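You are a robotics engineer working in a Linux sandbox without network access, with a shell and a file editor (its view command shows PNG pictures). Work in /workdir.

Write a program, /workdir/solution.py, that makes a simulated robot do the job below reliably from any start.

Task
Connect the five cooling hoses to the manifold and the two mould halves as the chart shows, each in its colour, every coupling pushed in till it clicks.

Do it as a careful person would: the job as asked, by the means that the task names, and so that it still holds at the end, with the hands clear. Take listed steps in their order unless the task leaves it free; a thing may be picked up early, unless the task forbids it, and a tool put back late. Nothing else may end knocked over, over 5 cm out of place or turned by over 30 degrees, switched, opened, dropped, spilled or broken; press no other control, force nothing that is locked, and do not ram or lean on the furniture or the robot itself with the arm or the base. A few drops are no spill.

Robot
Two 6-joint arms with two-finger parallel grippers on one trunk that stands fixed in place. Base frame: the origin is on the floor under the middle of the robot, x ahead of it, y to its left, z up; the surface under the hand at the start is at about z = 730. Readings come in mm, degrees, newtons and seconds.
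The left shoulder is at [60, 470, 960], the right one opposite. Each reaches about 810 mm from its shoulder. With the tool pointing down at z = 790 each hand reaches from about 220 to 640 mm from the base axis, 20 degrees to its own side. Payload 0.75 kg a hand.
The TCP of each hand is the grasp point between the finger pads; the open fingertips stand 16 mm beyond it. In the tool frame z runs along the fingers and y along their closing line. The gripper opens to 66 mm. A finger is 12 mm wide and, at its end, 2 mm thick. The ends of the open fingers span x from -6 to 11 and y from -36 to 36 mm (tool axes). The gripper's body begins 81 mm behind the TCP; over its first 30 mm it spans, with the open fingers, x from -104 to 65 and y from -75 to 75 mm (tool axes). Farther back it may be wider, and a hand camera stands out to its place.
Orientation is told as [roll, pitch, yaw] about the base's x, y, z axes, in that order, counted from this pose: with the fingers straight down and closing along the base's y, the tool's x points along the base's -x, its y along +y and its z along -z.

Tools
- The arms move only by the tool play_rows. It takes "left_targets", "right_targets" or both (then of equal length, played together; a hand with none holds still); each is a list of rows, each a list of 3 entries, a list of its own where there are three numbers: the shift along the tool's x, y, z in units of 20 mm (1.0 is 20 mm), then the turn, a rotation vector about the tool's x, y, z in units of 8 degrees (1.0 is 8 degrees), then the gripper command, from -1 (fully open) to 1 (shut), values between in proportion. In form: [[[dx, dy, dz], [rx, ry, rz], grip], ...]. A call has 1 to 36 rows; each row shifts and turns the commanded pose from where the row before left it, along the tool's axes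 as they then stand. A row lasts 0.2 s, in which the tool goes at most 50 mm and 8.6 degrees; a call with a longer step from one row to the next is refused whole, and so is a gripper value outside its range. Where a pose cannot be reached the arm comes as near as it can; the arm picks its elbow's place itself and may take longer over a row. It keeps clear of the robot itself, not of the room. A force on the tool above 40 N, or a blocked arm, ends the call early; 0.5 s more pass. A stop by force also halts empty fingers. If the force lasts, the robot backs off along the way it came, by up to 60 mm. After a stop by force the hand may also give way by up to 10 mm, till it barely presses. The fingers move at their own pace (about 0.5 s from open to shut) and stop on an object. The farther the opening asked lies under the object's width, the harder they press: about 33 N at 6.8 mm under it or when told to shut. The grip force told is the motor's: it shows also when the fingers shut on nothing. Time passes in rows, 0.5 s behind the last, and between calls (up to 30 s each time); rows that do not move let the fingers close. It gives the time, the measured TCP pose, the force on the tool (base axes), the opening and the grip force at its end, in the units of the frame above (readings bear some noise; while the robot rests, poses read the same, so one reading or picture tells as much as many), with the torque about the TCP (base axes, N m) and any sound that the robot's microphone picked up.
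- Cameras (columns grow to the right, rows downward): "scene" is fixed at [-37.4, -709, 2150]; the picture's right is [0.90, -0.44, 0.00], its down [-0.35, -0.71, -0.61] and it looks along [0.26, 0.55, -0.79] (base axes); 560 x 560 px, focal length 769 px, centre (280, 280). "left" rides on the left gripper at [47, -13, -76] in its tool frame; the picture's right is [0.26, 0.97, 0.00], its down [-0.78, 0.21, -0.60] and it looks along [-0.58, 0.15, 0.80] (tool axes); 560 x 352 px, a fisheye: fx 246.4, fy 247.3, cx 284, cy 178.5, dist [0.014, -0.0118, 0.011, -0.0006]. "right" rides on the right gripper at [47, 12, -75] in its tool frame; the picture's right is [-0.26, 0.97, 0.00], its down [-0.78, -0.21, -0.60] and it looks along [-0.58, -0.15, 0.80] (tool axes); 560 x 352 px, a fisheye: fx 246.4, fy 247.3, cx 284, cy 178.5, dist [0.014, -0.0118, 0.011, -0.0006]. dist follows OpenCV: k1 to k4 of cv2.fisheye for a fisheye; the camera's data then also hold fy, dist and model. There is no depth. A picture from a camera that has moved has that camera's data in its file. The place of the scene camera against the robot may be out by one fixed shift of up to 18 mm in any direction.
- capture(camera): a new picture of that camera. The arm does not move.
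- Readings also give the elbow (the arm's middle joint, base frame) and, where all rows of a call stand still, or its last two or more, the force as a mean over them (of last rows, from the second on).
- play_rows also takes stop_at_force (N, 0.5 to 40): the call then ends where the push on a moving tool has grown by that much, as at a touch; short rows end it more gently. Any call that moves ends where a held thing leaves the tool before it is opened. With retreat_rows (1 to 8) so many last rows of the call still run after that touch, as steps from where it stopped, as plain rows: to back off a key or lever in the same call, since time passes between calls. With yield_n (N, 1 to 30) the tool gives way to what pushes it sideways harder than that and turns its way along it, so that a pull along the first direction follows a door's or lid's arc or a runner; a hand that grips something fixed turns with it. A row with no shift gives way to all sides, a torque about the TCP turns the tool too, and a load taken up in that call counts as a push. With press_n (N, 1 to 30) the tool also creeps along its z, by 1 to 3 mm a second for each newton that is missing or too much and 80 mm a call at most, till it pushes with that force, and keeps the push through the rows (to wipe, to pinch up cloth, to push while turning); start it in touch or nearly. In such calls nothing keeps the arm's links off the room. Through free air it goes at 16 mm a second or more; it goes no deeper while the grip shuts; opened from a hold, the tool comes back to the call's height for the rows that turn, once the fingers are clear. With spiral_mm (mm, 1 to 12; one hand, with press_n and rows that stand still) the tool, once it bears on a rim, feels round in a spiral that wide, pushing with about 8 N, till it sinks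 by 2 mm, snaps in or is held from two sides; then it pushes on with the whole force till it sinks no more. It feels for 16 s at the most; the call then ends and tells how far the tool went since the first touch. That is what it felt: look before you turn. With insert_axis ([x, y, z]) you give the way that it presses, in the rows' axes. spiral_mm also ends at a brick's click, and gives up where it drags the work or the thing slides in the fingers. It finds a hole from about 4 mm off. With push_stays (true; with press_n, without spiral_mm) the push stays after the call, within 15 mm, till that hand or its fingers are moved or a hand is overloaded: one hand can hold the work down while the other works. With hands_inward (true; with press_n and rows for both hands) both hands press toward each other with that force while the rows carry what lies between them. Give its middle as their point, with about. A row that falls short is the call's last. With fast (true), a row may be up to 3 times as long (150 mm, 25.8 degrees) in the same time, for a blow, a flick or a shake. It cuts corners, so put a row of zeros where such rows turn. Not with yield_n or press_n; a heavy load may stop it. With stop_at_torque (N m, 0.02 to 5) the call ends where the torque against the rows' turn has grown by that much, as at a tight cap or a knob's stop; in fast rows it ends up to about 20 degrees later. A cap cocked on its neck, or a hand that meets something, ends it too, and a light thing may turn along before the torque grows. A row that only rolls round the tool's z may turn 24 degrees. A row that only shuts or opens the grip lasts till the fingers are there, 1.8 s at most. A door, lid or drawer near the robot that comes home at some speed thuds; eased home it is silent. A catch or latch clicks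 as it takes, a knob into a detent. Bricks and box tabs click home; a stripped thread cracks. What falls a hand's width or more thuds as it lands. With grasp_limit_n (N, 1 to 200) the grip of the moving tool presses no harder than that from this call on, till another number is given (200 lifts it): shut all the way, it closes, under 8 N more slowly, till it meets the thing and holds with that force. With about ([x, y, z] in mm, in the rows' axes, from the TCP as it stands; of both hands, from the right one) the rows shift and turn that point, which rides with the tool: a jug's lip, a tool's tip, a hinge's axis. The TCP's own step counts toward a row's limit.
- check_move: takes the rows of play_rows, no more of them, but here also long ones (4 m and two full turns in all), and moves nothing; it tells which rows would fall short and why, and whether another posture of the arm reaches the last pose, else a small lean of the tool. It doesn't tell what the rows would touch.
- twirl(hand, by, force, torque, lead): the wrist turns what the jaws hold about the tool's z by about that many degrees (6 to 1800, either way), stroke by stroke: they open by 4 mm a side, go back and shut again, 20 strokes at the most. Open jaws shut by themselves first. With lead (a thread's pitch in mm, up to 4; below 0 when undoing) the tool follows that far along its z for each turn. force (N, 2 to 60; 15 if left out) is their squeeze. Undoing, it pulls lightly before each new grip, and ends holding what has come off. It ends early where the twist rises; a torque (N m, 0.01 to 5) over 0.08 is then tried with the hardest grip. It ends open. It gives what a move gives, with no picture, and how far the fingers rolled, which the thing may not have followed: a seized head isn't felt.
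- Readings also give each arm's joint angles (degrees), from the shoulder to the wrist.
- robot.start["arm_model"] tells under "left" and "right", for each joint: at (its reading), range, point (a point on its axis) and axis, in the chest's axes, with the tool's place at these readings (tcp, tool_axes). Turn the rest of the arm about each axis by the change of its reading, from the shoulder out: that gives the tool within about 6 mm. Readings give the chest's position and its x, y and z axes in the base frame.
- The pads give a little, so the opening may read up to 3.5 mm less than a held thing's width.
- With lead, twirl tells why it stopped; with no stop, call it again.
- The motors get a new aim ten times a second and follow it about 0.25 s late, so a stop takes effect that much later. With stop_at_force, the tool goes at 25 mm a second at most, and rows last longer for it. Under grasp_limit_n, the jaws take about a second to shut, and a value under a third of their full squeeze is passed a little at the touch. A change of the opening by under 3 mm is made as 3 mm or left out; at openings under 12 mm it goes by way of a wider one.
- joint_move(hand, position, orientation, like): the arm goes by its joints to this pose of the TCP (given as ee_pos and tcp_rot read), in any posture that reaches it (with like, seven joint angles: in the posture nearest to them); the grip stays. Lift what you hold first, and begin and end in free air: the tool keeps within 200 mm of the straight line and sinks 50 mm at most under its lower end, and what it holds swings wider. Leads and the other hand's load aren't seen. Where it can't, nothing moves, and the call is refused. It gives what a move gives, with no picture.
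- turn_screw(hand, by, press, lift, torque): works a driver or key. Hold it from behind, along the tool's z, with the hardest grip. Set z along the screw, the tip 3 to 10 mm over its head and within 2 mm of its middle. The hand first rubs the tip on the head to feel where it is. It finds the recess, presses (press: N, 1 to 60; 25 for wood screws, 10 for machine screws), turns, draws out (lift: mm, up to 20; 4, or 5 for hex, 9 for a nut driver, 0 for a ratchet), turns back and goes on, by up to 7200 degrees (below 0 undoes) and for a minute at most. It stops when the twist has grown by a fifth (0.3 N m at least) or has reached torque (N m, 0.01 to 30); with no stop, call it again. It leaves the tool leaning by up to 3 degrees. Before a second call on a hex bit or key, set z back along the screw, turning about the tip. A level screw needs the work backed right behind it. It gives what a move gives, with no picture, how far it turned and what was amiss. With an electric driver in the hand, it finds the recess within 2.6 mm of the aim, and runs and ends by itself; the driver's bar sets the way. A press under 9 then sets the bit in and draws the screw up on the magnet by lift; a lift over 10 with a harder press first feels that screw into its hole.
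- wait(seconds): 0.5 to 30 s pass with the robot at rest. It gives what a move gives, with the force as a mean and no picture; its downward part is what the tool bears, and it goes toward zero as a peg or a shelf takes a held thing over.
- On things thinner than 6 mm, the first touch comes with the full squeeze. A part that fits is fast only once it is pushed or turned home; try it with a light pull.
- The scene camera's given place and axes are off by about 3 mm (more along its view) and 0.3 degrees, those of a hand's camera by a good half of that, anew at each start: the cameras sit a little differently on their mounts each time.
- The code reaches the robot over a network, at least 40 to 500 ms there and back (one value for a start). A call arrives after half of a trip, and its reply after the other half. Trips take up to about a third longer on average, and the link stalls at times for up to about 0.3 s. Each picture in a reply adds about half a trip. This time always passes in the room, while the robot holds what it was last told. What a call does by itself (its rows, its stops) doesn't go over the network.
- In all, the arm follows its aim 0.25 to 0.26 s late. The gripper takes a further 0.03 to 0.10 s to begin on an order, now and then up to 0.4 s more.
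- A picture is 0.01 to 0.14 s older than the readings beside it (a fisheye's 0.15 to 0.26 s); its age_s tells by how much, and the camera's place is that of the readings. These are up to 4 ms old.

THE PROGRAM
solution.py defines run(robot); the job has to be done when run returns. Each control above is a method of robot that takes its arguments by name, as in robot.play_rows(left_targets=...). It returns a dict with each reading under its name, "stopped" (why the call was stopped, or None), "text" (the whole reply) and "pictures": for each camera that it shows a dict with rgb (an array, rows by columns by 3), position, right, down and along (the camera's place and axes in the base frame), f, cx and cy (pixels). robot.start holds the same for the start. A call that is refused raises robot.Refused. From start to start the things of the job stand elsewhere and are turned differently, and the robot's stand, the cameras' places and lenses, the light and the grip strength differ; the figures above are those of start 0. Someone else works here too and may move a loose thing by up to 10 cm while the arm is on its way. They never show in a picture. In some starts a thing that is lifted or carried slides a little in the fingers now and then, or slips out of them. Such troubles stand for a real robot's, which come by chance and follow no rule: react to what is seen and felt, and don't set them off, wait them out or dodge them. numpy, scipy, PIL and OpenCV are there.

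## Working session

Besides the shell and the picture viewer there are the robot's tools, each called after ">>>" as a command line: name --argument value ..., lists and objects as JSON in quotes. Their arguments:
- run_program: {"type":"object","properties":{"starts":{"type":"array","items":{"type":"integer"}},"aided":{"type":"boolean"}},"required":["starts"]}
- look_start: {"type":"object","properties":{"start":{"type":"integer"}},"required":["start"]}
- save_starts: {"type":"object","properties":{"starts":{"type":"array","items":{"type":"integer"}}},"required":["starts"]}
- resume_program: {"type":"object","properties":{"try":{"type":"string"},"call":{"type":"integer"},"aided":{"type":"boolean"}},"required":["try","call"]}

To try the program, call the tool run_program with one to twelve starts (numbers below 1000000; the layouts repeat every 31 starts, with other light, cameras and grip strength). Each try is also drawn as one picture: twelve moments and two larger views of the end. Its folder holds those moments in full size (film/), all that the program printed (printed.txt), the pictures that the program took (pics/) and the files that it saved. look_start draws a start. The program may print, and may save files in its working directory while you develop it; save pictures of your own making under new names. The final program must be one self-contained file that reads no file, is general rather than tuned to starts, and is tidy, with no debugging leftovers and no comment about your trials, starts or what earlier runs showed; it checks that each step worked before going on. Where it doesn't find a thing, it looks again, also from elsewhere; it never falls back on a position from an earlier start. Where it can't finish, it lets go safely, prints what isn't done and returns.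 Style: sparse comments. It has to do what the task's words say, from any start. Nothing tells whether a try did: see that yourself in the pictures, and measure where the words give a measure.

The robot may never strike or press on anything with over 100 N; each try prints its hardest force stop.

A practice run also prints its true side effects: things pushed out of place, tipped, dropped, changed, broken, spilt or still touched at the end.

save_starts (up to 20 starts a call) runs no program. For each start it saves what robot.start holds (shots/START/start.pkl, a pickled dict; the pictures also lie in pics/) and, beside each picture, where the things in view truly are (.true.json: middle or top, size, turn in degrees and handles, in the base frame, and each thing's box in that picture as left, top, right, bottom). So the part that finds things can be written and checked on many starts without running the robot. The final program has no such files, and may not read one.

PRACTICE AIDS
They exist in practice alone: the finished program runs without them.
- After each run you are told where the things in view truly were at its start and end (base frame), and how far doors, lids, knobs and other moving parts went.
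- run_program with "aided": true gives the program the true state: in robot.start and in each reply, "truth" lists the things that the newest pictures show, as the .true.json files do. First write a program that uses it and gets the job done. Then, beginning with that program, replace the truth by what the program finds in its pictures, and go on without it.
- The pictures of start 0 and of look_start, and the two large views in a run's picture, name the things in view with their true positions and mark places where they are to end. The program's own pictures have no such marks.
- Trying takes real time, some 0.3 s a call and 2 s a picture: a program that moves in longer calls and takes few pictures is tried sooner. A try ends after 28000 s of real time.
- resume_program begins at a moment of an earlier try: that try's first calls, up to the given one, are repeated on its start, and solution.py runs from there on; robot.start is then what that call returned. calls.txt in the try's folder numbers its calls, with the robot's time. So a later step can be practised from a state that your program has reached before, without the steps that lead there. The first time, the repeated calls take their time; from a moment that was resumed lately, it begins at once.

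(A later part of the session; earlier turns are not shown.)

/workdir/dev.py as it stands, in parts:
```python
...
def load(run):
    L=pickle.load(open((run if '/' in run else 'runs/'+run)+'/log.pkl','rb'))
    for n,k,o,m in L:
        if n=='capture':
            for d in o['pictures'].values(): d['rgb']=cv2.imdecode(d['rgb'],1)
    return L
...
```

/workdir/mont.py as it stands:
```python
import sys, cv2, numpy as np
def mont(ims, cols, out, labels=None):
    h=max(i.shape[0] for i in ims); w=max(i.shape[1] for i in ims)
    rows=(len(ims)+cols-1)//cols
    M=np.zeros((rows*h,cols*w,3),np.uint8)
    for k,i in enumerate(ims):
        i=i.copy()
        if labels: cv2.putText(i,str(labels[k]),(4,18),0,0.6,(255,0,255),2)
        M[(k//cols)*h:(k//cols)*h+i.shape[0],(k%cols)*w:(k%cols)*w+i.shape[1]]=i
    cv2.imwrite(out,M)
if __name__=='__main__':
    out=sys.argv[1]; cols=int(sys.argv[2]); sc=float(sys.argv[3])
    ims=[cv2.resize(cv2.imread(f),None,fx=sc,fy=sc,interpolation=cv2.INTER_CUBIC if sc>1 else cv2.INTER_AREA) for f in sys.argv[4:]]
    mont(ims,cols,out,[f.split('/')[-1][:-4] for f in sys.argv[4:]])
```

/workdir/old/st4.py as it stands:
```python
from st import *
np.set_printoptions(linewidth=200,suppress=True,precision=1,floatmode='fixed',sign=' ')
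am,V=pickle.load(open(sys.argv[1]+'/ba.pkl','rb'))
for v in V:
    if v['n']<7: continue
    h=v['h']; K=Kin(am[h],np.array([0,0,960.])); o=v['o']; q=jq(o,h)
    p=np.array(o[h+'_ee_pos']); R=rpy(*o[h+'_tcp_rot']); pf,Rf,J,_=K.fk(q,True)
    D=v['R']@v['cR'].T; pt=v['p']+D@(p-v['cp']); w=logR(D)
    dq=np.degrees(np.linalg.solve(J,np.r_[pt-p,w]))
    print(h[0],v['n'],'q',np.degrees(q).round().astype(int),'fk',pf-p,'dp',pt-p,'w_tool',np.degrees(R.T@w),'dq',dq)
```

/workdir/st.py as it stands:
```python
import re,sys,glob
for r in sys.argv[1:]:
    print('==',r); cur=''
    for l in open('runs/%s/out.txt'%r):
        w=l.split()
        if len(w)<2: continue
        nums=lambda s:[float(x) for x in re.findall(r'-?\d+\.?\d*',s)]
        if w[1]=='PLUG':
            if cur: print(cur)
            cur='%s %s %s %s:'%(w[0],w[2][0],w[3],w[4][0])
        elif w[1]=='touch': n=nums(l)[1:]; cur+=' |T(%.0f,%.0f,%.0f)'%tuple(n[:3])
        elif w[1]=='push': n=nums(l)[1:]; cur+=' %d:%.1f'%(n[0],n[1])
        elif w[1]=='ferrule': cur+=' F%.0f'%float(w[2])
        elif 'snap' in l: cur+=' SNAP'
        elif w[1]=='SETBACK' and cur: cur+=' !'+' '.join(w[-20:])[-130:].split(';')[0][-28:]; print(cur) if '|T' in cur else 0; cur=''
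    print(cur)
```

```bash
cd /workdir; cat st4.py; python3 st4.py 027 028 029 030 | tail -80
```

```text
import sys,re,glob,numpy as np
np.set_printoptions(linewidth=200,suppress=True,precision=1)
rows=[]
for pat in sys.argv[1:]:
  for run in sorted(glob.glob('runs/'+pat+'*')):
    if run.endswith('029_start68'): continue
    cur=None
    for l in open(run+'/out.txt'):
        w=l.split()
        if len(w)<2: continue
        if w[1] in('PLUG','SHIFT','survey','RESEAT'):
            if cur and cur['t']: rows.append(cur)
            cur=dict(run=run[5:],call=w[0],socket=w[3],arm=w[4],t=[],rings=[],held=[],miss=0,ok=False,set='',true=[]) if w[1]=='PLUG' else None
        if not cur: continue
        n=lambda s:[float(x) for x in re.findall(r'-?\d+\.?\d*',s)]
        if w[1]=='touch': cur['t'].append(n(l)[1:4])
        if w[1]=='rings': cur['rings'].append(l.count("'")//2)
        if w[1]=='held': cur['held'].append(n(l)[1:4]+[float(re.search(r' m (\S+)',l)[1])]); cur['true'].append(n(l.split('TRUE')[1])[:3] if 'TRUE' in l else [0,0,0])
        if w[1]=='missed': cur['miss']+=1
        if 'snap' in l: cur['ok']=True
        if w[1]=='SETBACK': cur['set']=' '.join(w[2:])
    if cur and cur['t']: rows.append(cur)
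for s in 'AB1234CDEF':
    for arm in('left','right'):
        for single in (0,1):
            R=[r for r in rows if r['socket']==s and r['arm']==arm and (max(r['rings'])<2)==single]
            if R: print(s,arm,'single' if single else 'multi ',len(R),'miss',''.join(str(r['miss'])+('' if r['ok'] else '!') for r in R),'| held y %.1f m %.2f'%(np.mean([r['held'][0][1] for r in R]),np.mean([r['held'][0][3] for r in R])),'first touch',np.mean([r['t'][0] for r in R],0),'true',np.mean([r['true'][0] for r in R],0),np.std([r['true'][0] for r in R],0))
print()
for r in rows:
    if r['miss']>=2: print(r['run'],r['call'],r['socket'],r['arm'],max(r['rings']),r['miss'],r['ok'],r['set'][:30],'last',np.array(r['t'][-1]),'first',np.array(r['t'][0]),'held',np.array(r['held'][0]),'true',np.array(r['true'][0]))
A left multi  19 miss 0000000000000000000 | held y 0.5 m 1.05 first touch [ 1.6  0.  -0.3] true [-1.6 -1.7  1. ] [4.8 2.7 1.3]
B left multi  15 miss 000000000000000 | held y 0.6 m 1.05 first touch [ 2.2  0.3 -0.2] true [-2.1 -1.7  1. ] [4.4 3.  1. ]
B left single 4 miss 1000 | held y -0.1 m 1.03 first touch [ 2.1 -0.2 -0.1] true [-0.4 -2.5  0.9] [2.9 0.7 1.1]
1 left multi  6 miss 000000 | held y 0.3 m 0.87 first touch [ 1.2 -0.   0.2] true [-0.7 -2.7 -0.3] [2.4 2.7 0.8]
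1 left single 13 miss 0000001000000 | held y 0.6 m 0.81 first touch [ 1.1 -0.3 -0.2] true [-1.4 -1.2  0.1] [3.9 2.6 1.6]
2 left multi  12 miss 001000000000 | held y 0.5 m 0.82 first touch [ 1.6 -0.2 -0.3] true [-1.3 -2.4  0.8] [3.1 2.5 1.1]
2 left single 7 miss 0030000 | held y 0.5 m 0.86 first touch [ 1.8 -0.7 -0.1] true [-4.  -0.5  0.5] [4.2 2.6 1.3]
3 left multi  8 miss 00014100 | held y 0.7 m 0.80 first touch [ 0.5 -0.4 -0.8] true [-1.5 -1.5 -0. ] [3.2 3.7 1.8]
3 left single 10 miss 0000001000 | held y 0.5 m 0.83 first touch [ 1.7  0.3 -0.2] true [-1.8 -2.1  0.5] [3.8 2.4 1. ]
4 left multi  5 miss 007!30 | held y 0.4 m 0.69 first touch [ 1.3 -0.5 -0.2] true [-2.4 -0.7  0.5] [3.7 4.  1.6]
4 left single 14 miss 10010337!63!1304 | held y 0.8 m 0.80 first touch [ 0.8 -0.7 -0.2] true [-1.3 -1.5  1.3] [3.6 2.5 1.2]
C left multi  3 miss 000 | held y 0.5 m 1.01 first touch [ 1.6 -0.2 -0.5] true [-1.5 -1.6  0.1] [2.3 1.1 1.3]
C left single 2 miss 00 | held y 0.8 m 0.95 first touch [-0.1 -1.2 -1.5] true [ 1.6 -2.6 -0.7] [5.3 1.3 0.2]
C right multi  10 miss 0030000101 | held y -0.5 m 0.93 first touch [0.8 0.9 0.2] true [-2.6 -0.1  1. ] [3.  2.5 2.1]
C right single 4 miss 0011 | held y 0.0 m 0.96 first touch [ 0.   1.1 -0.3] true [-1.9 -0.2 -0.7] [2.3 3.4 1.2]
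D left multi  7 miss 3110012! | held y -0.1 m 1.02 first touch [-1.1 -1.9 -0.9] true [ 0.8 -1.1 -0.4] [2.9 1.5 2.5]
D left single 2 miss 00 | held y 0.6 m 1.04 first touch [ 1.3 -0.6  0.2] true [ 1.8 -2.4  0.6] [2.4 2.  1.6]
D right multi  11 miss 33011001000 | held y 0.0 m 0.96 first touch [-0.   1.  -0.3] true [-1.5  0.4 -0.6] [2.7 3.2 1.5]
E left multi  2 miss 10 | held y 0.3 m 1.02 first touch [ 1.6 -0.3  0.6] true [-2.9 -0.4 -0.4] [2.6 5.1 1.8]
E left single 13 miss 10000003!00000 | held y -0.3 m 1.00 first touch [-0.1 -1.  -0.1] true [-1.7 -0.5  0.1] [3.4 2.1 1.6]
E right multi  5 miss 0!0011 | held y 0.1 m 1.03 first touch [-0.4  0.7 -1. ] true [-1.8 -0.4 -0.2] [1.6 3.6 1.6]
F left single 1 miss 1! | held y 2.8 m 0.83 first touch [ 2.9  0.2 -0.3] true [-10.2  -2.1   3.6] [0. 0. 0.]
F right multi  11 miss 00100110100 | held y -0.1 m 1.02 first touch [ 0.5  1.1 -0.1] true [-1.3 -0.8  0.2] [2.9 2.9 2.4]
F right single 6 miss 000000 | held y -0.2 m 1.03 first touch [ 1.3  0.4 -0.4] true [-3.7  0.7  1.1] [3.5 2.2 1.6]

027_start45 224 D right 4 3 True  last [0.8 0.5 2.1] first [-0.2  2.1 -3.2] held [-4.6 -1.  17.3  0.8] true [ 0.1  4.  -0.8]
027_start46 72 D left 2 3 True  last [ 1.4 -1.5  2. ] first [-2.7 -3.5 -0.9] held [-3.2 -1.4 16.8  1. ] true [ 2.6 -0.8 -1.7]
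027_start62 138 D right 4 3 True  last [2.2 1.  2.6] first [ 0.   0.1 -0.1] held [-4.9  0.7 18.8  0.8] true [-2.9  3.  -1.7]
027_start62 348 C right 3 3 True  last [1.5 0.1 1.7] first [0.8 0.1 0.3] held [-5.4  0.3 15.7  0.9] true [-6.5  2.2  1.2]
028_start60 237 4 left 2 7 False the coupling does not go in last [ 1.3 -0.6 -1.2] first [ 1.6 -1.1  0.1] held [ 0.1 -1.2 18.2  0.7] true [-4.9  3.9 -2.1]
028_start60 460 3 left 2 4 True  last [1.3 1.7 0. ] first [ 0.1 -0.4 -1.8] held [ 0.3 -0.1 13.8  0.9] true [-3.8  3.2  0.9]
029_start50 575 4 left 1 3 True  last [ 1.6 -0.  -2.4] first [ 0.  -0.4 -0. ] held [ 1.   0.9 16.2  0.7] true [-0.3 -0.9  0.6]
029_start54 28 E left 1 3 False the coupling sits badly in the last [ 0.2 -1.5  1. ] first [ 1.1 -0.3  0.2] held [-9.5  0.8 18.   0.9] true [-8.7  0.7  3.6]
029_start54 504 2 left 1 3 True  last [ 1.2 -1.  -2.9] first [ 1.4 -1.7  0. ] held [-3.8  1.1 15.2  0.8] true [-6.6 -2.1  2.4]
029_start54 995 4 left 1 3 True  last [ 1.1 -0.4 -2. ] first [ 1.4 -0.2 -0.3] held [ 0.4  1.6 14.6  0.9] true [-7.8 -3.1  3.9]
029_start67 367 4 left 2 3 True  last [ 1.5 -0.8 -2.2] first [ 0.  -2.5  0.2] held [-6.4  1.2 18.2  0.7] true [-0.1  1.5  2.2]
030_start42 401 4 left 1 7 False the coupling does not go in last [-0.5 -0.9 -0.5] first [-0.5 -1.3 -0.3] held [-5.4  1.4 15.7  0.9] true [ 4.1 -3.6  1.1]
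030_start42 533 4 left 1 6 True  last [ 0.6 -1.  -1.2] first [-0.2 -1.1 -0.4] held [-4.1  0.6 16.5  0.8] true [ 4.4 -3.4  1.1]
030_start44 202 D left 2 2 False the coupling sits badly in the last [0.5 0.4 1.3] first [0.8 0.2 0.5] held [-6.7  0.8 14.7  0.9] true [ 2.1 -0.5  5.3]
030_start44 557 4 left 1 3 False the coupling sits badly in the last [ 0.6 -0.7  0.7] first [ 2.6 -0.6  0.3] held [-5.4  0.  15.4  0.8] true [ 1.8 -2.2  2.1]
030_start50 324 4 left 1 3 True  last [ 2.3  0.  -2.9] first [ 1.3 -1.1  0.2] held [-2.   1.  14.5  0.8] true [-2.2 -0.7  1.3]
030_start68 551 4 left 1 4 True  last [ 1.1  0.8 -1.4] first [ 0.8 -1.4 -0.1] held [-6.3  2.2 15.7  0.7] true [-2.6 -2.7  1.7]
```

```bash
cd /workdir; cat shot.py; cat t5.py; cat sh.sh ev.sh res.py; ls runs | tail -30
```

```text
exec(open('t5.py').read().split("if __name__")[0])
ims=[];names=[];last=None
for a in sys.argv[1:]:
    run,cs=a.split(':'); L=rawlog(run)
    for c in cs.split(','):
        v=view_at(L,int(c)-L[0][3]['base']); im=v.rgb[...,::-1].copy()
        k,_=cv2.findContours(v.free.astype(np.uint8),cv2.RETR_LIST,cv2.CHAIN_APPROX_NONE); cv2.drawContours(im,k,-1,(0,255,0),1)
        ims.append(im); names.append('%s %s'%(run,c))
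mont(ims,3,'v/a.png',names)
exec(open('dev.py').read())
import re
def rawlog(run): return pickle.load(open('runs/'+run+'/log.pkl','rb'))
def view_at(L,i):
    """View of log entry i, placed with the calibration that the run had after it."""
    st=L[0][2]; cal=Calibration({h:Chain(st['arm_model'][h],np.array(st['chest position'])) for h in SIDES})
    vars(cal).update(L[min(i+1,len(L)-1)][3]['cal'])
    j=i
    while L[j][0]=='capture': j-=1
    side=L[i][1]['camera']; a=Arm(side,cal,L[j][2]); d=dict(L[i][2]['pictures'][side]); d['rgb']=cv2.imdecode(d['rgb'],1)
    v=View(d,a.told,a.opening); v.rgb=d['rgb']; v.side=side; v.truth=L[i][2].get('truth'); v.cal=cal; v.arm=a
    return cal.place(v,side,a.q).mind_blocks()
if __name__=='__main__':
  D=[]
  for run in sys.argv[1:]:
    L=rawlog(run); base=L[0][3]['base']; colour='red'; socket='B'
    for l in open('runs/%s/out.txt'%run):
        w=l.split()
        if len(w)>2 and w[1]=='PLUG': colour,socket=w[2],w[3]
        if len(w)>2 and w[1]=='held':
            n=[float(x) for x in re.findall(r'-?\d+\.?\d*',l)]; i=int(w[0])-base
            j=i
            while L[j][0]=='capture': j-=1
            D.append(dict(run=run,call=int(w[0]),colour=colour,socket=socket,taken=np.array(n[4:7]),pitch=round(n[8]),L=[(L[0][0],L[0][1],{k:v for k,v in L[0][2].items() if k!='pictures'},L[0][3]),L[j],L[i],(0,0,0,L[min(i+1,len(L)-1)][3])]))
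    print(run,len(D))
  pickle.dump(D,open('/tmp/held.pkl','wb'))
# sh.sh run from to
awk -v a=$2 -v b=$3 '$1>=a && $1<=b' runs/$1/out.txt | grep -vE "^[0-9]+ +(option|red|blue|yellow|seated|survey)" | sed 's/; the commanded.*//;s/  */ /g;s/\[ /[/g' | cut -c1-190
grep -E "^[0-9]+ (survey|PLUG|SHIFT|SETBACK|RESEAT|END)" runs/$1/out.txt | sed 's/  */ /g;s/\[ /[/g;s/ cpu.*//;s/survey \([0-9]*\).*/#\1/' | awk '/#/{printf "\n%s ", $2; next} {printf "%s | ", $0}' | cut -c1-250; echo
# usage: res.py run call experiment.py  -> solution.py that restores the rig's state at that call
exec(open('dev.py').read())
import base64,os,zlib
run,call,exp=sys.argv[1],int(sys.argv[2]),sys.argv[3]
L=load(run); st=L[0][2]
base=L[0][3].get('base',0); i=call-base
m=L[i][3]
if 'cal' in m: c=m['cal']
else:
    cal,V=views(run,i+1); c={k:getattr(cal,k) for k in ('x','P','found','seen_at','sightings')}
    for h in SIDES: m['arms'][h].update(camera=[v for v in V if v.side==h][-1].mount[0],grip=-1. if L[i][2][h+'_gripper_width']>60 else 1. if L[i][2][h+'_finger_force']>20 else 1-L[i][2][h+'_gripper_width']/33)
last=[e[2] for e in L[:i+1] if e[0]!='capture'][-1]
start={**{k:v for k,v in last.items() if k not in('pictures','truth')},'arm_model':st['arm_model'],'chest position':st['chest position']}
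S=dict(start=start,cal=c,arms=m['arms'],base=call,job=m.get('job'))
open('/tmp/exp.py','w').write('RESUME = pickle.loads(__import__("zlib").decompress(__import__("base64").b64decode(%r)))\n'%base64.b64encode(zlib.compress(pickle.dumps(S)))+open(exp).read())
os.system('sh mk.sh /tmp/exp.py')
019_start1
019_start7
020_start0
020_start24
021_start0
022_start0
023_start0
024_start0
025_start0
026_start0
027_start45
027_start46
027_start53
027_start62
028_start41
028_start46
028_start47
028_start60
029_start46
029_start50
029_start54
029_start67
029_start68
029_start69
030_start33
030_start42
030_start44
030_start50
030_start54
030_start68
```

```bash
cd /workdir; sh sh.sh 030_start42 401 470; sh sh.sh 030_start50 324 380
```

```text
401 PLUG red 4 left [-140.3 -156.5 10. 76.1 21.5 0. ] 30.0 cpu 155
404 hover [-138.3 -151.4 7.5] [1.1 1.3 -2.9] 76 1 m 1.06 TRUE [3.7 -1.8 3. ] tilt 90
406 hover [-138.3 -151.3 7.7] [-0. 0.1 0.2] 76 1 m 1.06 TRUE [3.7 -1.9 2.7] tilt 90
411 down 5.0 [-0.8 -5.1 5.9 -0.4 -0.1 -0.2] [-0.1 -1.5 2.3]
412 down 2.0 [-0.8 -3.8 2.5 -0.5 -0.1 -0.1] [0.2 -1.3 1.9]
413 down -1.0 [-0.3 -3.4 1.1 -0.5 -0.1 -0.2] [-1.2 -3.9 12.3]
414 down -4.0 [-0.2 -3.3 1. -0.6 -0.2 -0.3] [-1.2 -3.3 17.4]
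416 shut 14.3 [-2.7 -3.3 1.2 -0.7 -0. -0.1] [-2.3 -0.5 6.6]
417 carry 0 [-0.7 0.7 -1.8] [-0.1 1.5 -4.4] 14.3
418 carry 1 [-1.7 -1. -0.5] [-0.1 -0.6 -4.8] 14.3
419 carry 2 [0.4 0.9 0.6] [3.5 -4.3 -3.7] 14.3
420 carry 3 [-1.9 1.4 -2.6] [-6.1 6.5 -0.2] 14.3
422 held [-5.4 1.4 15.7] from [-3.8 0. 15.1] ang [2.7 21.2] 20 m 0.89 ['4'] now [-39.9 -1. -6.3] TRUE [4.1 -3.6 1.1] tilt 90
424 rings ['4'] [-30.9 -3.4 -4.4]
427 near [-3.8 -0.6 -0.7]
428 touch [-0.5 -1.3 -0.3] [-7.5 5.7 2.7]
429 push 6 [0.1 -0.5 -0.3] [-15.7 8.4 3.5]
430 push 10 [0.3 -0.4 0.1] [-17.3 5.1 3. ]
431 missed 2.276124771513791
434 held [-4.1 0.9 15.2] from [-3.8 0. 15.1] ang [-0.2 26.4] 20 m 0.73 ['4'] now [-41.1 -1.6 -9.4] TRUE [5.9 -3.7 1.1] tilt 91
436 rings ['4'] [-29.3 -6.2 -2.3]
439 near [-3.7 -0.1 1.4]
440 touch [-0.3 -1.5 0.4] [-6.8 5.4 1.9]
441 push 6 [-0.3 -1.9 -0.1] [-11.1 4.4 -0.3]
442 push 10 [-0.1 -2.1 -0.3] [-16.1 6.3 2.7]
443 missed 3.1059163331941226
446 held [-5.3 1.5 15.6] from [-3.8 0. 15.1] ang [0.6 23.5] 20 m 0.72 ['4'] now [-37.5 0.3 -5.9] TRUE [4.2 -4.2 1.8] tilt 97
448 rings ['4'] [-31.4 -8.6 -0.5]
451 near [-4.4 0.3 2.4]
452 touch [0.9 -0.1 2.7] [-6.1 4.7 2. ]
453 push 6 [1.4 0.2 2.8] [-13.1 6.5 1.6]
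454 push 10 [1.6 0.4 2.5] [-19. 8.7 2.9]
455 missed 2.420128499660838
458 held [-3.8 0.6 15.1] from [-3.8 0. 15.1] ang [-0.3 25.9] 20 m 0.76 ['4'] now [-43.1 -1.8 -9. ] TRUE [6.1 -3.9 1.9] tilt 94
460 rings ['4'] [-31.1 -6.7 -0.7]
463 near [-4.1 0.8 -2.4]
464 touch [-0.4 -1.2 -2.2] [-7.7 6.4 2.5]
465 push 6 [-0.2 -1.6 -2.3] [-11. 1.6 3.3]
466 push 10 [-0. -1.6 -3.4] [-18.1 7. 2.9]
467 missed 3.390207227716769
470 held [-5.3 1. 15.6] from [-3.8 0. 15.1] ang [-0.5 21.5] 20 m 0.96 ['4'] now [-36.8 0.7 -5.5] TRUE [3.6 -3. 1.6] tilt 97
324 PLUG red 4 left [-114.6 -151. 10.2 64.3 21.3 0. ] 30.0 cpu 110
327 hover [-109.4 -147.6 6.8] [3.5 -0.1 -3.7] 64 1 m 1.06 TRUE [-2.6 2. -0.2] tilt 90
329 hover [-109.5 -148. 7.2] [-0.1 -0.4 0.4] 64 1 m 1.06 TRUE [-2.5 2.4 -0.6] tilt 90
332 down 5.0 [-0.5 -2.5 6. -0.4 -0.2 -0.1] [0.8 0.2 2.2]
333 down 2.0 [0.5 -1.6 4.6 -0.4 -0.2 -0.1] [-0.7 -2. 1.6]
334 down -1.0 [0.9 0.1 1.1 -0.4 -0.2 -0.1] [0.8 -1.9 2.5]
335 down -4.0 [1.1 1.3 -1.2 -0.3 -0. -0. ] [-3.1 2.1 2. ]
336 down -7.0 [1.4 1.1 -1.3 -0.4 -0. -0.1] [-3.4 1.5 7.9]
338 shut 14.6 [2.2 1.3 -1.2 -0.6 0.2 -0.1] [-2. 1.1 1.6]
339 carry 0 [-0.6 2. -1.9] [0.1 0.9 -5.2] 14.6
340 carry 1 [-1. -1.3 0.7] [1.1 -1. -5.4] 14.6
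341 carry 2 [0.7 2.6 -1. ] [4.7 -5.7 -4.4] 14.6
342 carry 3 [-1.7 0.9 -0.1] [-4.7 7.3 0.2] 14.6
344 held [-2. 1. 14.5] from [-3.8 0. 15.1] ang [1.5 20.5] 20 m 0.75 ['4'] now [-46.4 -1.7 -6.5] TRUE [-2.2 -0.7 1.3] tilt 89
346 rings ['4'] [-27.3 -3.4 -3.9]
349 near [-3.3 0.2 0.3]
350 touch [1.3 -1.1 0.2] [-8.5 6.5 1.8]
351 push 6 [1.7 -1.8 -0.7] [-16.9 9.6 4. ]
352 push 10 [2. -2.2 -2.5] [-15.8 5.2 3.8]
353 missed -1.0365202602424164
356 held [-1.8 0.9 14.4] from [-3.8 0. 15.1] ang [-0.9 18.8] 20 m 0.89 ['4'] now [-39.8 -0.2 -7.9] TRUE [-1.8 -0.4 1.3] tilt 93
358 rings ['4'] [-30.9 -7. -0.2]
361 near [-4.2 -0.5 0.9]
362 touch [0.4 -0.9 1.1] [-8.2 7.7 1.2]
363 push 6 [0.5 -1.4 1.3] [-16.5 10. 3.1]
364 push 10 [0.8 -1.5 0.5] [-20.6 9.8 4.7]
365 missed -1.1083473508026107
368 held [-1.7 0.9 14.4] from [-3.8 0. 15.1] ang [-0.8 17.1] 20 m 0.93 ['4'] now [-38.5 -0.8 -8.4] TRUE [-2.2 -0.8 2. ] tilt 92
370 rings ['4'] [-32.1 -6.6 0.2]
373 near [-4.2 -1.8 2.6]
374 touch [0.2 1. 2.2] [-7.1 6.6 1.8]
375 push 6 [0.3 0.6 1.9] [-12.6 6. 2. ]
376 push 10 [0.5 0.4 1.6] [-18.9 10.4 3. ]
377 missed -0.9285895862327613
380 held [-1.9 0.9 14.4] from [-3.8 0. 15.1] ang [-0.7 16.7] 20 m 0.90 ['4'] now [-41.3 0.9 -9.2] TRUE [-2.2 -0.4 2. ] tilt 90
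```

```bash
cd /workdir; grep -rl spiral --include=*.py . | head; grep -l spiral runs/*/calls.txt | head; ls; ls old
```

```text
./src/z_e3.py
./runs/017_start7/solution.py
./runs/016_start7/solution.py
./old/src_2145/z_e3.py
./old/src_0200/z_e3.py
./old/src_0045/z_e3.py
./old/src_2330/z_e3.py
./old/src_0410/z_e3.py
__pycache__
dev.py
e6.sh
ed.py
ev.sh
lay.py
mk.sh
mkres.py
mont.py
old
pics
res.py
runs
sh.sh
shot.py
shots
solution.py
src
st.py
st2.py
st3.py
st4.py
start0
t1.py
t10.py
t11.py
t12.py
t13.py
t14.py
t15.py
t16.py
t17.py
t2.py
t3.py
t4.py
t5.py
t6.py
t7.py
t8.py
t9.py
tops.py
v
a_geo_old.py
base0.py
base1.py
e1.py
e2.py
e3.py
e4.py
e5.py
e6.py
src_0045
src_0200
src_0410
src_1926
src_2145
src_2330
st.py
st2.py
st3.py
st4.py
st5.py
st6.py
st7.py
st8.py
st9.py
x_old.py
```

```bash
cd /workdir; python3 shot.py 030_start42:422,424,434,436 030_start50:344,346 030_start44:557 2>&1 | tail -3; python3 shot.py 030_start42:422,424,436 030_start50:344,346,358
```

```text
(no output)
```

View /workdir/v/a.png

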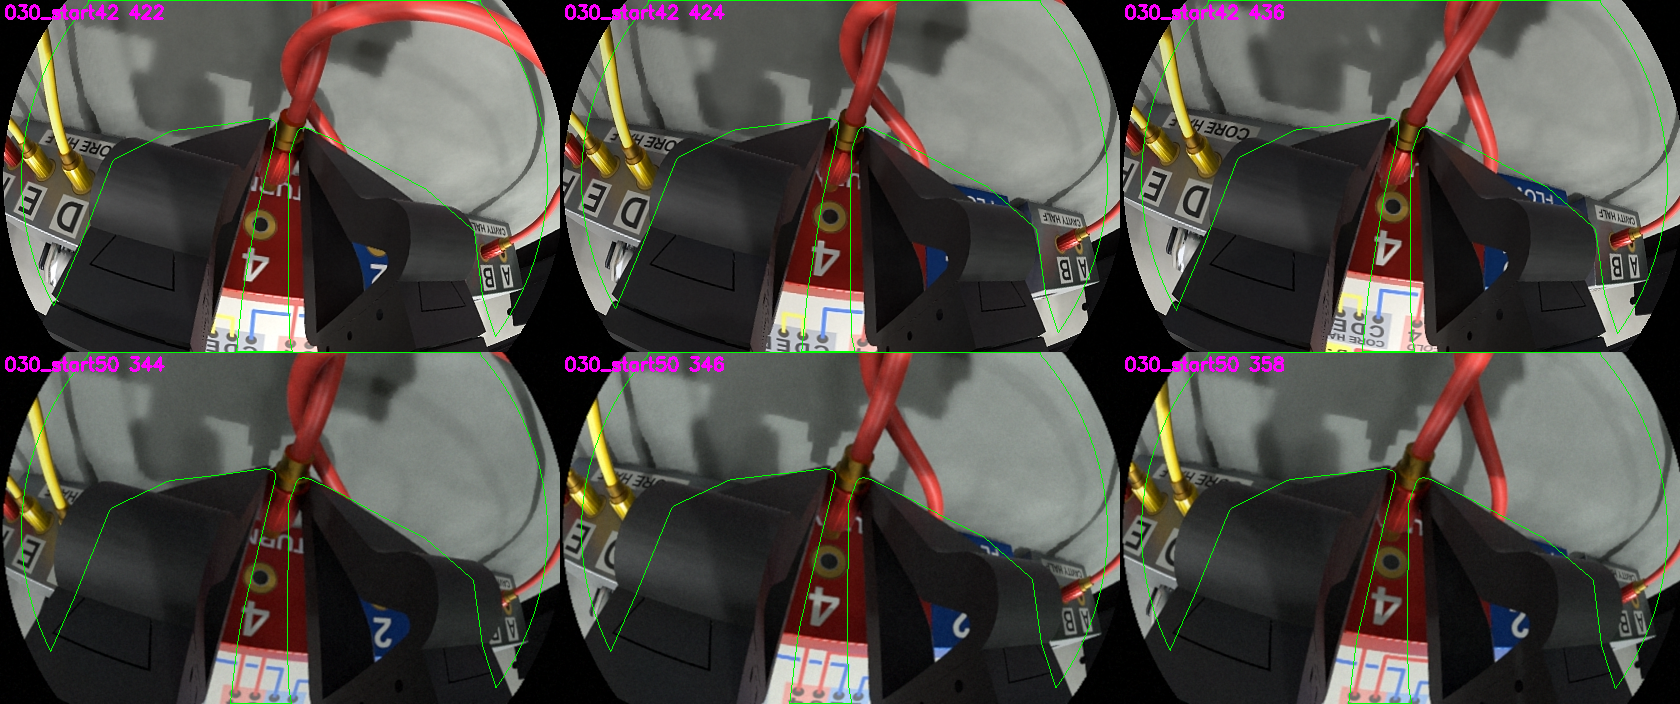

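```bash
cd /workdir; cat src/z_e3.py; cat runs/016_start7/out.txt | cut -c1-220 | head -60; cat runs/017_start7/out.txt | cut -c1-220 | head -60
```

```text
def mkplug(rig, arm, socket, colour, centre, pitch=20):
    P = Plugging.__new__(Plugging); P.rig, P.arm, P.socket = rig, arm, socket
    P.way = [plugging_pose(arm, socket, pitch)[0]]
    P.held = P.taken = Coupling(colour, np.array(centre, float), np.array([-np.cos(np.radians(pitch)), 0, np.sin(np.radians(pitch))]))
    P.tip_error = np.zeros(3)
    return P
def tru(P):
    o = P.rig.robot.capture(camera=P.arm.side)
    cs = [t for t in o['truth'] if t['name'] == P.held.colour + ' hose coupling']
    c = max(cs, key=lambda t: t['centre'][0] + 3 * t['centre'][2])
    h = min((np.array(p) for t in o['truth'] if t['name'] == P.held.colour + ' hose' for p in t['corners']), key=lambda p: norm(p - c['centre']))
    return 'TRUE %s tilt %s rear %s' % (np.array(c['centre']), c['tilt'], h - c['centre'])
def run(robot):
    job = begin(robot); rig = job.rig; arm = rig.arms[0]
    try:
        P = mkplug(rig, arm, 'B', 'red', (-3.6, .4, 15.6))
        pr('cal', rig.calibration.x[:4], tru(P))
        for across, press in (((0, 0), 10), ((0, 4), 10), ((0, -4), 10), ((4, 0), 10), ((-3, 3), 14), ((0, 0), 20), ((0, 0), 25)):
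            for d in (-10, -6, -5): rig.move(arm, P.pose_for(d, *across))
            pr('before', across, P.tip(), arm.force, tru(P))
            t0 = STATE['reply']['clock']
            r = rig.robot.play_rows(left_targets=arm.still(5), press_n=press, spiral_mm=6, insert_axis=(AHEAD @ tool_frame(arm.pose())[1]).tolist())
            arm.read(r)
            pr('after', press, P.tip(), arm.force, 'dt %.1f' % (r['clock'] - t0), tru(P)); pr(r['text'][:700])
            if r.get('heard'): break
            r = rig.robot.wait(seconds=1); arm.read(r); pr('wait', P.tip(), arm.force)
            arm.reset_aim()
            rig.move(arm, P.pose_for(-14, 0, 0), pace=4); pr('back', P.tip())
            rig.move(arm, P.pose_for(-16, 0, -6), pace=4); P.look()
    except Exception: pr(traceback.format_exc())
    finally: save()
41 cal [516.  370.4 730.8  -0. ] TRUE [467. 327. 770.] tilt 91 rear [-24.   0.  -1.]
45 before (0, 0) [-5.   0.  -0.3] [-5.   1.8  2.3] TRUE [479. 328. 777.] tilt 92 rear [-24.   0.  -1.]
46    ** stopped in row 5 (left hand): it sank and bears again, or is held from two sides; the commanded pose is now the measured one None
47 after 10 [12.7  0.7 -4.6] [-1.7  0.5  2.1] dt 14.2 TRUE [495. 328. 774.] tilt 93 rear [-24.   0.  -1.]
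47 clock: 79.6
left_ee_pos: [488.9, 328.5, 782.4]
left_tcp_rot: [4.5, -16.1, -5.5]
left_contact_force: [-1.7, 0.5, 2.1]
left_mean force: [-14.48, 2.67, 2.78]
left_ft_torque: [-0.04, -0.05, -0.02]
left_gripper_width: 14.3
left_finger_force: 32.5
left_joint angles: [22.1, 29.1, 0.0, 108.0, -18.0, 29.9, 31.9]
left_elbow: [242.9, 395.0, 1193.1]
right_ee_pos: [285.7, -430.4, 962.5]
right_tcp_rot: [-0.7, -0.1, -4.1]
right_contact_force: [0.5, 0.9, -0.1]
right_mean force: [1.42, 0.78, -0.16]
right_ft_torque: [0.0, 0.06, 0.0]
right_gripper_width: 66.0
right_finger_force: 0.1
right_joint angles: [10.6, -21.4, 0.0, 130.6, -0.7, 70.9, 14.8]
right_elbow: [7.1, -480.0, 1261.1]
left joints allow a turn about
48 wait [12.7  0.7 -4.5] [-0.9  0.9  0.6]
49 back [-13.8   1.3  -2.5]
51 held [-2.8  0.3 15.5] from [-3.6  0.4 15.6] ang [-0.1 19.8] m 1.06 ['B', '2', '3'] now [-15.2  -0.5  -3.8] TRUE [-9.3  0.6  1. ] tilt 92
55 before (0, 4) [-4.9  0.9  4.4] [-4.4  1.6  1.6] TRUE [478. 328. 782.] tilt 92 rear [-24.   0.  -1.]
56    ** stopped in row 5 (left hand): it sank and bears again, or is held from two sides; the commanded pose is now the measured one None
57 after 10 [ 9.1  0.4 -3.4] [-2.6  0.9  2.1] dt 4.0 TRUE [492. 328. 775.] tilt 90 rear [-24.   0.   0.]
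57 clock: 92.1
left_ee_pos: [485.7, 328.7, 783.6]
left_tcp_rot: [4.4, -16.2, -5.7]
left_contact_force: [-2.6, 0.9, 2.1]
left_mean force: [-11.21, 2.63, 1.51]
left_ft_torque: [-0.04, -0.17, -0.05]
left_gripper_width: 14.3
left_finger_force: 32.7
left_joint angles: [22.3, 28.4, 0.0, 108.8, -18.0, 29.7, 31.9]
left_elbow: [240.9, 395.9, 1195.1]
right_ee_pos: [285.9, -430.4, 962.6]
right_tcp_rot: [-0.7, -0.2, -4.0]
right_contact_force: [0.9, 0.3, -0.4]
right_mean force: [0.33, 0.35, -0.1]
right_ft_torque: [0.02, 0.04, -0.03]
right_gripper_width: 66.0
right_finger_force: 0.1
right_joint angles: [10.6, -21.4, 0.0, 130.6, -0.7, 70.8, 14.8]
right_elbow: [7.1, -480.0, 1261.1]
left joints allow a turn abo
58 wait [ 9.   0.4 -3.4] [-2.1  2.6  1.5]
59 back [-13.1   0.9  -1.7]
61 held [-2.5  0.5 15.5] from [-3.6  0.4 15.6] ang [-0.  19.8] m 1.06 ['B', '2', '3'] now [-16.    0.1  -3.5] TRUE [-9.4  1.1  0.7] tilt 92
65 before (0, -4) [-4.4  0.2 -3.9] [-2.8  2.5  2.3] TRUE [478. 328. 774.] tilt 92 rear [-24.   0.  -1.]
67 after 10 [  2.4  -5.8 -13.9] [-12.9  -5.3  -3.9] dt 17.9 TRUE [483. 324. 766.] tilt 93 rear [-24.   1.  -1.]
67 clock: 118.4
left_ee_pos: [479.2, 324.3, 774.2]
left_tcp_rot: [4.4, -14.3, -8.8]
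left_contact_force: [-12.9, -5.3, -3.9]
left_mean force: [-15.02, 0.94, 0.22]
43 before 3 [-4.  -0.8  7.2] [-5.   2.3  2.1] TRUE [480. 327. 784.] tilt 92 rear [-24.   0.  -1.]
45 touch [ 2.3  0.5 -3.9] [-8.3  2.5  4. ] TRUE [486. 328. 774.] tilt 93 rear [-24.   0.  -1.]
47 V3 {'press_n': 10} [  4.7   0.4 -10.1] [-16.8   3.9   4.5] [-15.06, 3.34, 5.31] dt 3.7 TRUE [487. 328. 770.] tilt 103 rear [-23.   0.  -5.]
47       
48 back [ -5.6   2.  -12.2]
50 held [-1.1  0.1 15.5] from [-3.6  0.4 15.6] ang [ 0.8 19.9] m 0.24 ['B', '2', '3'] now [-18.3   0.3  -6.6] TRUE [-7.3  0.3  3.7] tilt 105
53 before 2 [-4.2 -1.   6. ] [-5.   1.8  0.9] TRUE [481. 327. 786.] tilt 105 rear [-24.   0.  -6.]
55 touch [-1.  -1.2 -6.3] [-10.5   1.9   3.4] TRUE [483. 327. 774.] tilt 104 rear [-23.   1.  -6.]
57 V2 {'press_n': 10, 'yield_n': 1} [  2.4  -0.  -11.3] [-17.    3.6   4.1] [-15.56, 3.51, 3.01] dt 3.7 TRUE [487. 328. 770.] tilt 103 rear [-24.   1.  -5.]
57       
58 back [ -9.    1.  -12.6]
60 held [-1.   0.3 15.5] from [-3.6  0.4 15.6] ang [ 0.9 19.9] m 0.24 ['B', '2', '3'] now [-16.6   0.1  -5.5] TRUE [-7.   0.3  3.6] tilt 105
63 before 4 [-4.  -1.1  6.1] [-5.5  2.4  2.4] TRUE [481. 326. 786.] tilt 105 rear [-24.   1.  -6.]
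65 touch [-1.  -1.6 -3.8] [-11.8   2.5   3.8] TRUE [483. 326. 778.] tilt 108 rear [-22.   1.  -8.]
67 V4 [-0.7 -1.9 -4. ] [-12.4  -0.2  -3.5] TRUE [483. 326. 778.] tilt 109 rear [-22.   1.  -8.]
69 V4 [-0.8 -2.2 -4. ] [-12.3  -0.4  -3.5] TRUE [483. 326. 778.] tilt 109 rear [-22.   1.  -8.]
71 V4 [-0.7 -2.7 -3.7] [-12.8   1.3  -3.4] TRUE [483. 325. 778.] tilt 109 rear [-22.   1.  -8.]
72 back [-22.3   0.4  -3.9]
74 held [-0.8  0.5 15.5] from [-3.6  0.4 15.6] ang [ 0.9 19.9] m 0.22 ['3', '2'] now [-17.6  -1.2  -4.4] TRUE [-7.   0.4  4.6] tilt 109
77 before 1 [-5.  -1.2  6.5] [-5.7  0.8  1.4] TRUE [480. 326. 787.] tilt 110 rear [-23.   1.  -8.]
79 touch [-0.9 -2.1 -4.8] [-12.    2.6   3.8] TRUE [483. 325. 777.] tilt 110 rear [-22.   1.  -8.]
81 V1 {'press_n': 10, 'spiral_mm': 2} [ 3.2 -3.1 -6.7] [-17.8   1.2   1.2] [-15.56, 1.57, -0.18] dt 17.0 TRUE [486. 325. 779.] tilt 124 rear [-21.   1. -13.]
81       
82 back [-1.7 -0.3  1.4]
84 held [ 2.2  0.4 15.6] from [-3.6  0.4 15.6] ang [ 1.  19.9] m 0.16 ['3', '2'] now [-16.9  -4.8  -1.5] TRUE [-6.7  1.   7.8] tilt 128
84 Traceback (most recent call last):
  File "solution.py", line 1535, in run
    rig.move(arm, P.pose_for(-16, 0, -6), pace=4); P.look()
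                                                   ~~~~~~^^
  File "solution.py", line 1204, in look
    raise Setback('the coupling is not seen in the fingers')
<run_path>.Setback: the coupling is not seen in the fingers
```

```bash
cd /workdir; cat dev.py; python3 - <<'E'
import pickle
L=pickle.load(open('runs/030_start42/log.pkl','rb'))
for t in L[424][2]['truth']: print({k:(v if k!='corners' else len(v)) for k,v in t.items()})
for t in L[0][2]['truth']: print({k:(v if k!='corners' else len(v)) for k,v in t.items() if k in('name','centre','size','top')})
E
ls runs/030_start42
```

```text
import glob,pickle,sys,time
for f in sorted(glob.glob('/workdir/src/[a-w]_*.py')): exec(compile(open(f).read(),f,'exec'))
from mont import mont
np.set_printoptions(linewidth=200,suppress=True,precision=1)
def told(o,h): return np.array(o[h+'_ee_pos']),Rotation.from_euler('xyz',o[h+'_tcp_rot'],degrees=True).as_matrix()@TOOL_DOWN
def old_views(run):
    L=pickle.load(open(run+'/log.pkl','rb')); st=L[0][2]
    K={h:Chain(st['arm_model'][h],np.array(st['chest position'])) for h in SIDES}; cal=Calibration(K); out=[]
    for e in L:
        n,k,o=e[:3]
        if n!='capture': last=o; continue
        h=k['camera']
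        if h=='scene': continue
        q=K[h].ik(*told(last,h),np.radians(np.array(last[h+'_joint angles'])[JOINTS]))
        v=View(o['pictures'][h],told(last,h),last[h+'_gripper_width']); v.rgb=o['pictures'][h]['rgb']; v.side=h; v.q=q; v.truth=o.get('truth')
        v.before=cal.place(v,h,q).project(cal.RINGS)
        v.seen=cal.observe(v,h,q); out.append(v)
    return cal,out
def overlay(v):
    im=v.rgb[...,::-1].copy(); cs,_=cv2.findContours(v.free.astype(np.uint8),cv2.RETR_LIST,cv2.CHAIN_APPROX_NONE); cv2.drawContours(im,cs,-1,(0,255,0),1)
    for m,s,p in v.rings(): cv2.circle(im,tuple(np.int32(m+.5)),int(s/2+3),dict(grey=(255,255,255),red=(0,0,255),blue=(255,0,0))[p],1)
    for n,u in zip(SOCKETS,v.project(Calibration.RINGS)): cv2.circle(im,tuple(np.int32(u+.5)),1,(0,255,0) if n in v.seen else (255,0,255),-1)
    return im
def mapim(v):
    return np.clip(v.maps@np.array([[0,0,255],[255,60,0],[0,255,255]],np.float32),0,255).astype(np.uint8)
def load(run):
    L=pickle.load(open((run if '/' in run else 'runs/'+run)+'/log.pkl','rb'))
    for n,k,o,m in L:
        if n=='capture':
            for d in o['pictures'].values(): d['rgb']=cv2.imdecode(d['rgb'],1)
    return L
def views(run,upto=10**9):
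    L=load(run); st=L[0][2]
    cal=Calibration({h:Chain(st['arm_model'][h],np.array(st['chest position'])) for h in SIDES}); arms={h:Arm(h,cal,st) for h in SIDES}; out=[]
    base=L[0][3].get('base',0)
    if L[0][3].get('cal'): vars(cal).update(L[0][3]['cal'])
    for i,(n,k,o,m) in enumerate(L[:upto]):
        if n!='capture':
            for a in arms.values(): a.read(o)
            continue
        a=arms[k['camera']]; d=o['pictures'][a.side]
        v=View(d,a.told,a.opening); v.rgb=d['rgb']; v.side=a.side; v.q=a.q; v.truth=o.get('truth'); v.call=i+base; v.meta=m; v.tag=m['tag']; v.lean=m['arms'][a.side]['lean']
        v.before=cal.place(v,a.side,a.q).project(cal.RINGS); v.plugged=m.get('job',{}).get('plugged',set()); v.sockets=v.seen=cal.observe(v,a.side,a.q,v.plugged); out.append(v)
    return cal,out
def topview(sv,hoses=(),k=3):
    g=np.moveaxis(np.maximum(sv.grid[...,0],.0),0,-1)
    im=np.clip(g@np.array([[0,0,255],[255,60,0],[0,255,255]],np.float32),0,255).astype(np.uint8)
    im=cv2.resize(im[::-1,::-1],None,fx=k,fy=k)
    px=lambda p: np.int32((np.array(sv.SHAPE[:2])-.5-(p[...,:2]-sv.LOW[:2])/3)*k)[...,::-1]
    for h in hoses:
        col=dict(red=(180,180,255),blue=(255,220,150),yellow=(255,255,255))[h.colour]
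        cv2.polylines(im,[px(h.line)],False,col,1)
        for a in h.ends: cv2.arrowedLine(im,tuple(px(a.at(-24))),tuple(px(a.at(24))),(255,0,255),1)
    return im
def pr(*a): print(*a)
{'name': 'blue hose', 'centre': [235.0, 220.0, 735.0], 'corners': 4, 'top_z': 738.0}
{'name': 'blue hose coupling', 'centre': [245.0, 454.0, 738.0], 'size': [16.0, 16.0, 48.0], 'yaw': 177.0, 'tilt': 90, 'foot_top_z': [730.0, 746.0]}
{'name': 'blue hose coupling', 'centre': [226.0, -14.0, 738.0], 'size': [16.0, 16.0, 48.0], 'yaw': -2.0, 'tilt': 90, 'foot_top_z': [730.0, 746.0]}
{'name': 'blue hose', 'centre': [261.0, 141.0, 735.0], 'corners': 4, 'top_z': 738.0}
{'name': 'blue hose coupling', 'centre': [256.0, 375.0, 738.0], 'size': [16.0, 16.0, 48.0], 'yaw': 178.0, 'tilt': 90, 'foot_top_z': [730.0, 746.0]}
{'name': 'blue hose coupling', 'centre': [287.0, -91.0, 738.0], 'size': [16.0, 16.0, 48.0], 'yaw': 9.0, 'tilt': 90, 'foot_top_z': [730.0, 746.0]}
{'name': 'red hose', 'centre': [314.0, 21.0, 757.0], 'corners': 4, 'top_z': 774.0}
{'name': 'red hose coupling', 'centre': [403.0, 139.0, 771.0], 'size': [16.0, 16.0, 48.0], 'yaw': -91.0, 'tilt': 90, 'foot_top_z': [760.0, 783.0]}
{'name': 'red hose coupling', 'centre': [447.0, -77.0, 774.0], 'size': [16.0, 16.0, 48.0], 'yaw': -91.0, 'tilt': 92, 'foot_top_z': [762.0, 786.0]}
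{'name': 'red hose', 'centre': [349.0, 242.0, 772.0], 'corners': 4, 'top_z': 778.0}
{'name': 'red hose coupling', 'centre': [447.0, 377.0, 775.0], 'size': [16.0, 16.0, 48.0], 'yaw': 92.0, 'tilt': 90, 'foot_top_z': [764.0, 786.0]}
{'name': 'red hose coupling', 'centre': [447.0, 187.0, 774.0], 'size': [16.0, 16.0, 48.0], 'yaw': 95.0, 'tilt': 92, 'foot_top_z': [762.0, 786.0]}
{'name': 'yellow hose', 'centre': [365.0, -9.0, 768.0], 'corners': 4, 'top_z': 775.0}
{'name': 'yellow hose coupling', 'centre': [447.0, 12.0, 774.0], 'size': [16.0, 16.0, 48.0], 'yaw': 84.0, 'tilt': 92, 'foot_top_z': [762.0, 786.0]}
{'name': 'yellow hose coupling', 'centre': [447.0, -34.0, 775.0], 'size': [16.0, 16.0, 48.0], 'yaw': 92.0, 'tilt': 92, 'foot_top_z': [765.0, 784.0]}
{'name': 'green riser block', 'centre': [270.0, -295.0, 755.0], 'size': [40.0, 56.0, 50.0], 'yaw': -90.0, 'tilt': 0, 'foot_top_z': [730.0, 780.0]}
{'name': 'blue hose', 'centre': [236.0, 220.0, 734.0]}
{'name': 'blue hose coupling', 'centre': [246.0, 454.0, 738.0], 'size': [16.0, 16.0, 48.0]}
{'name': 'blue hose coupling', 'centre': [228.0, -14.0, 738.0], 'size': [16.0, 16.0, 48.0]}
{'name': 'blue hose', 'centre': [275.0, 142.0, 734.0]}
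{'name': 'blue hose coupling', 'centre': [264.0, 376.0, 738.0], 'size': [16.0, 16.0, 48.0]}
{'name': 'blue hose coupling', 'centre': [289.0, -91.0, 738.0], 'size': [16.0, 16.0, 48.0]}
{'name': 'red hose', 'centre': [339.0, 167.0, 735.0]}
{'name': 'red hose coupling', 'centre': [309.0, 397.0, 738.0], 'size': [16.0, 16.0, 48.0]}
{'name': 'red hose coupling', 'centre': [419.0, -50.0, 738.0], 'size': [16.0, 16.0, 48.0]}
{'name': 'red hose', 'centre': [374.0, 162.0, 737.0]}
{'name': 'red hose coupling', 'centre': [416.0, 392.0, 738.0], 'size': [16.0, 16.0, 48.0]}
{'name': 'red hose coupling', 'centre': [340.0, -69.0, 738.0], 'size': [16.0, 16.0, 48.0]}
{'name': 'yellow hose', 'centre': [395.0, 219.0, 739.0]}
{'name': 'yellow hose coupling', 'centre': [356.0, 363.0, 738.0], 'size': [16.0, 16.0, 48.0]}
{'name': 'yellow hose coupling', 'centre': [445.0, 78.0, 738.0], 'size': [16.0, 16.0, 48.0]}
{'name': 'green riser block', 'centre': [270.0, -295.0, 755.0], 'size': [40.0, 56.0, 50.0]}
calls.txt
film
film.png
log.pkl
out.txt
pics
printed.txt
solution.py
top01.png
top02.png
top03.png
top04.png
top05.png
top06.png
top07.png
top08.png
top09.png
top10.png
top11.png
top12.png
top13.png
top14.png
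top15.png
top16.png
```

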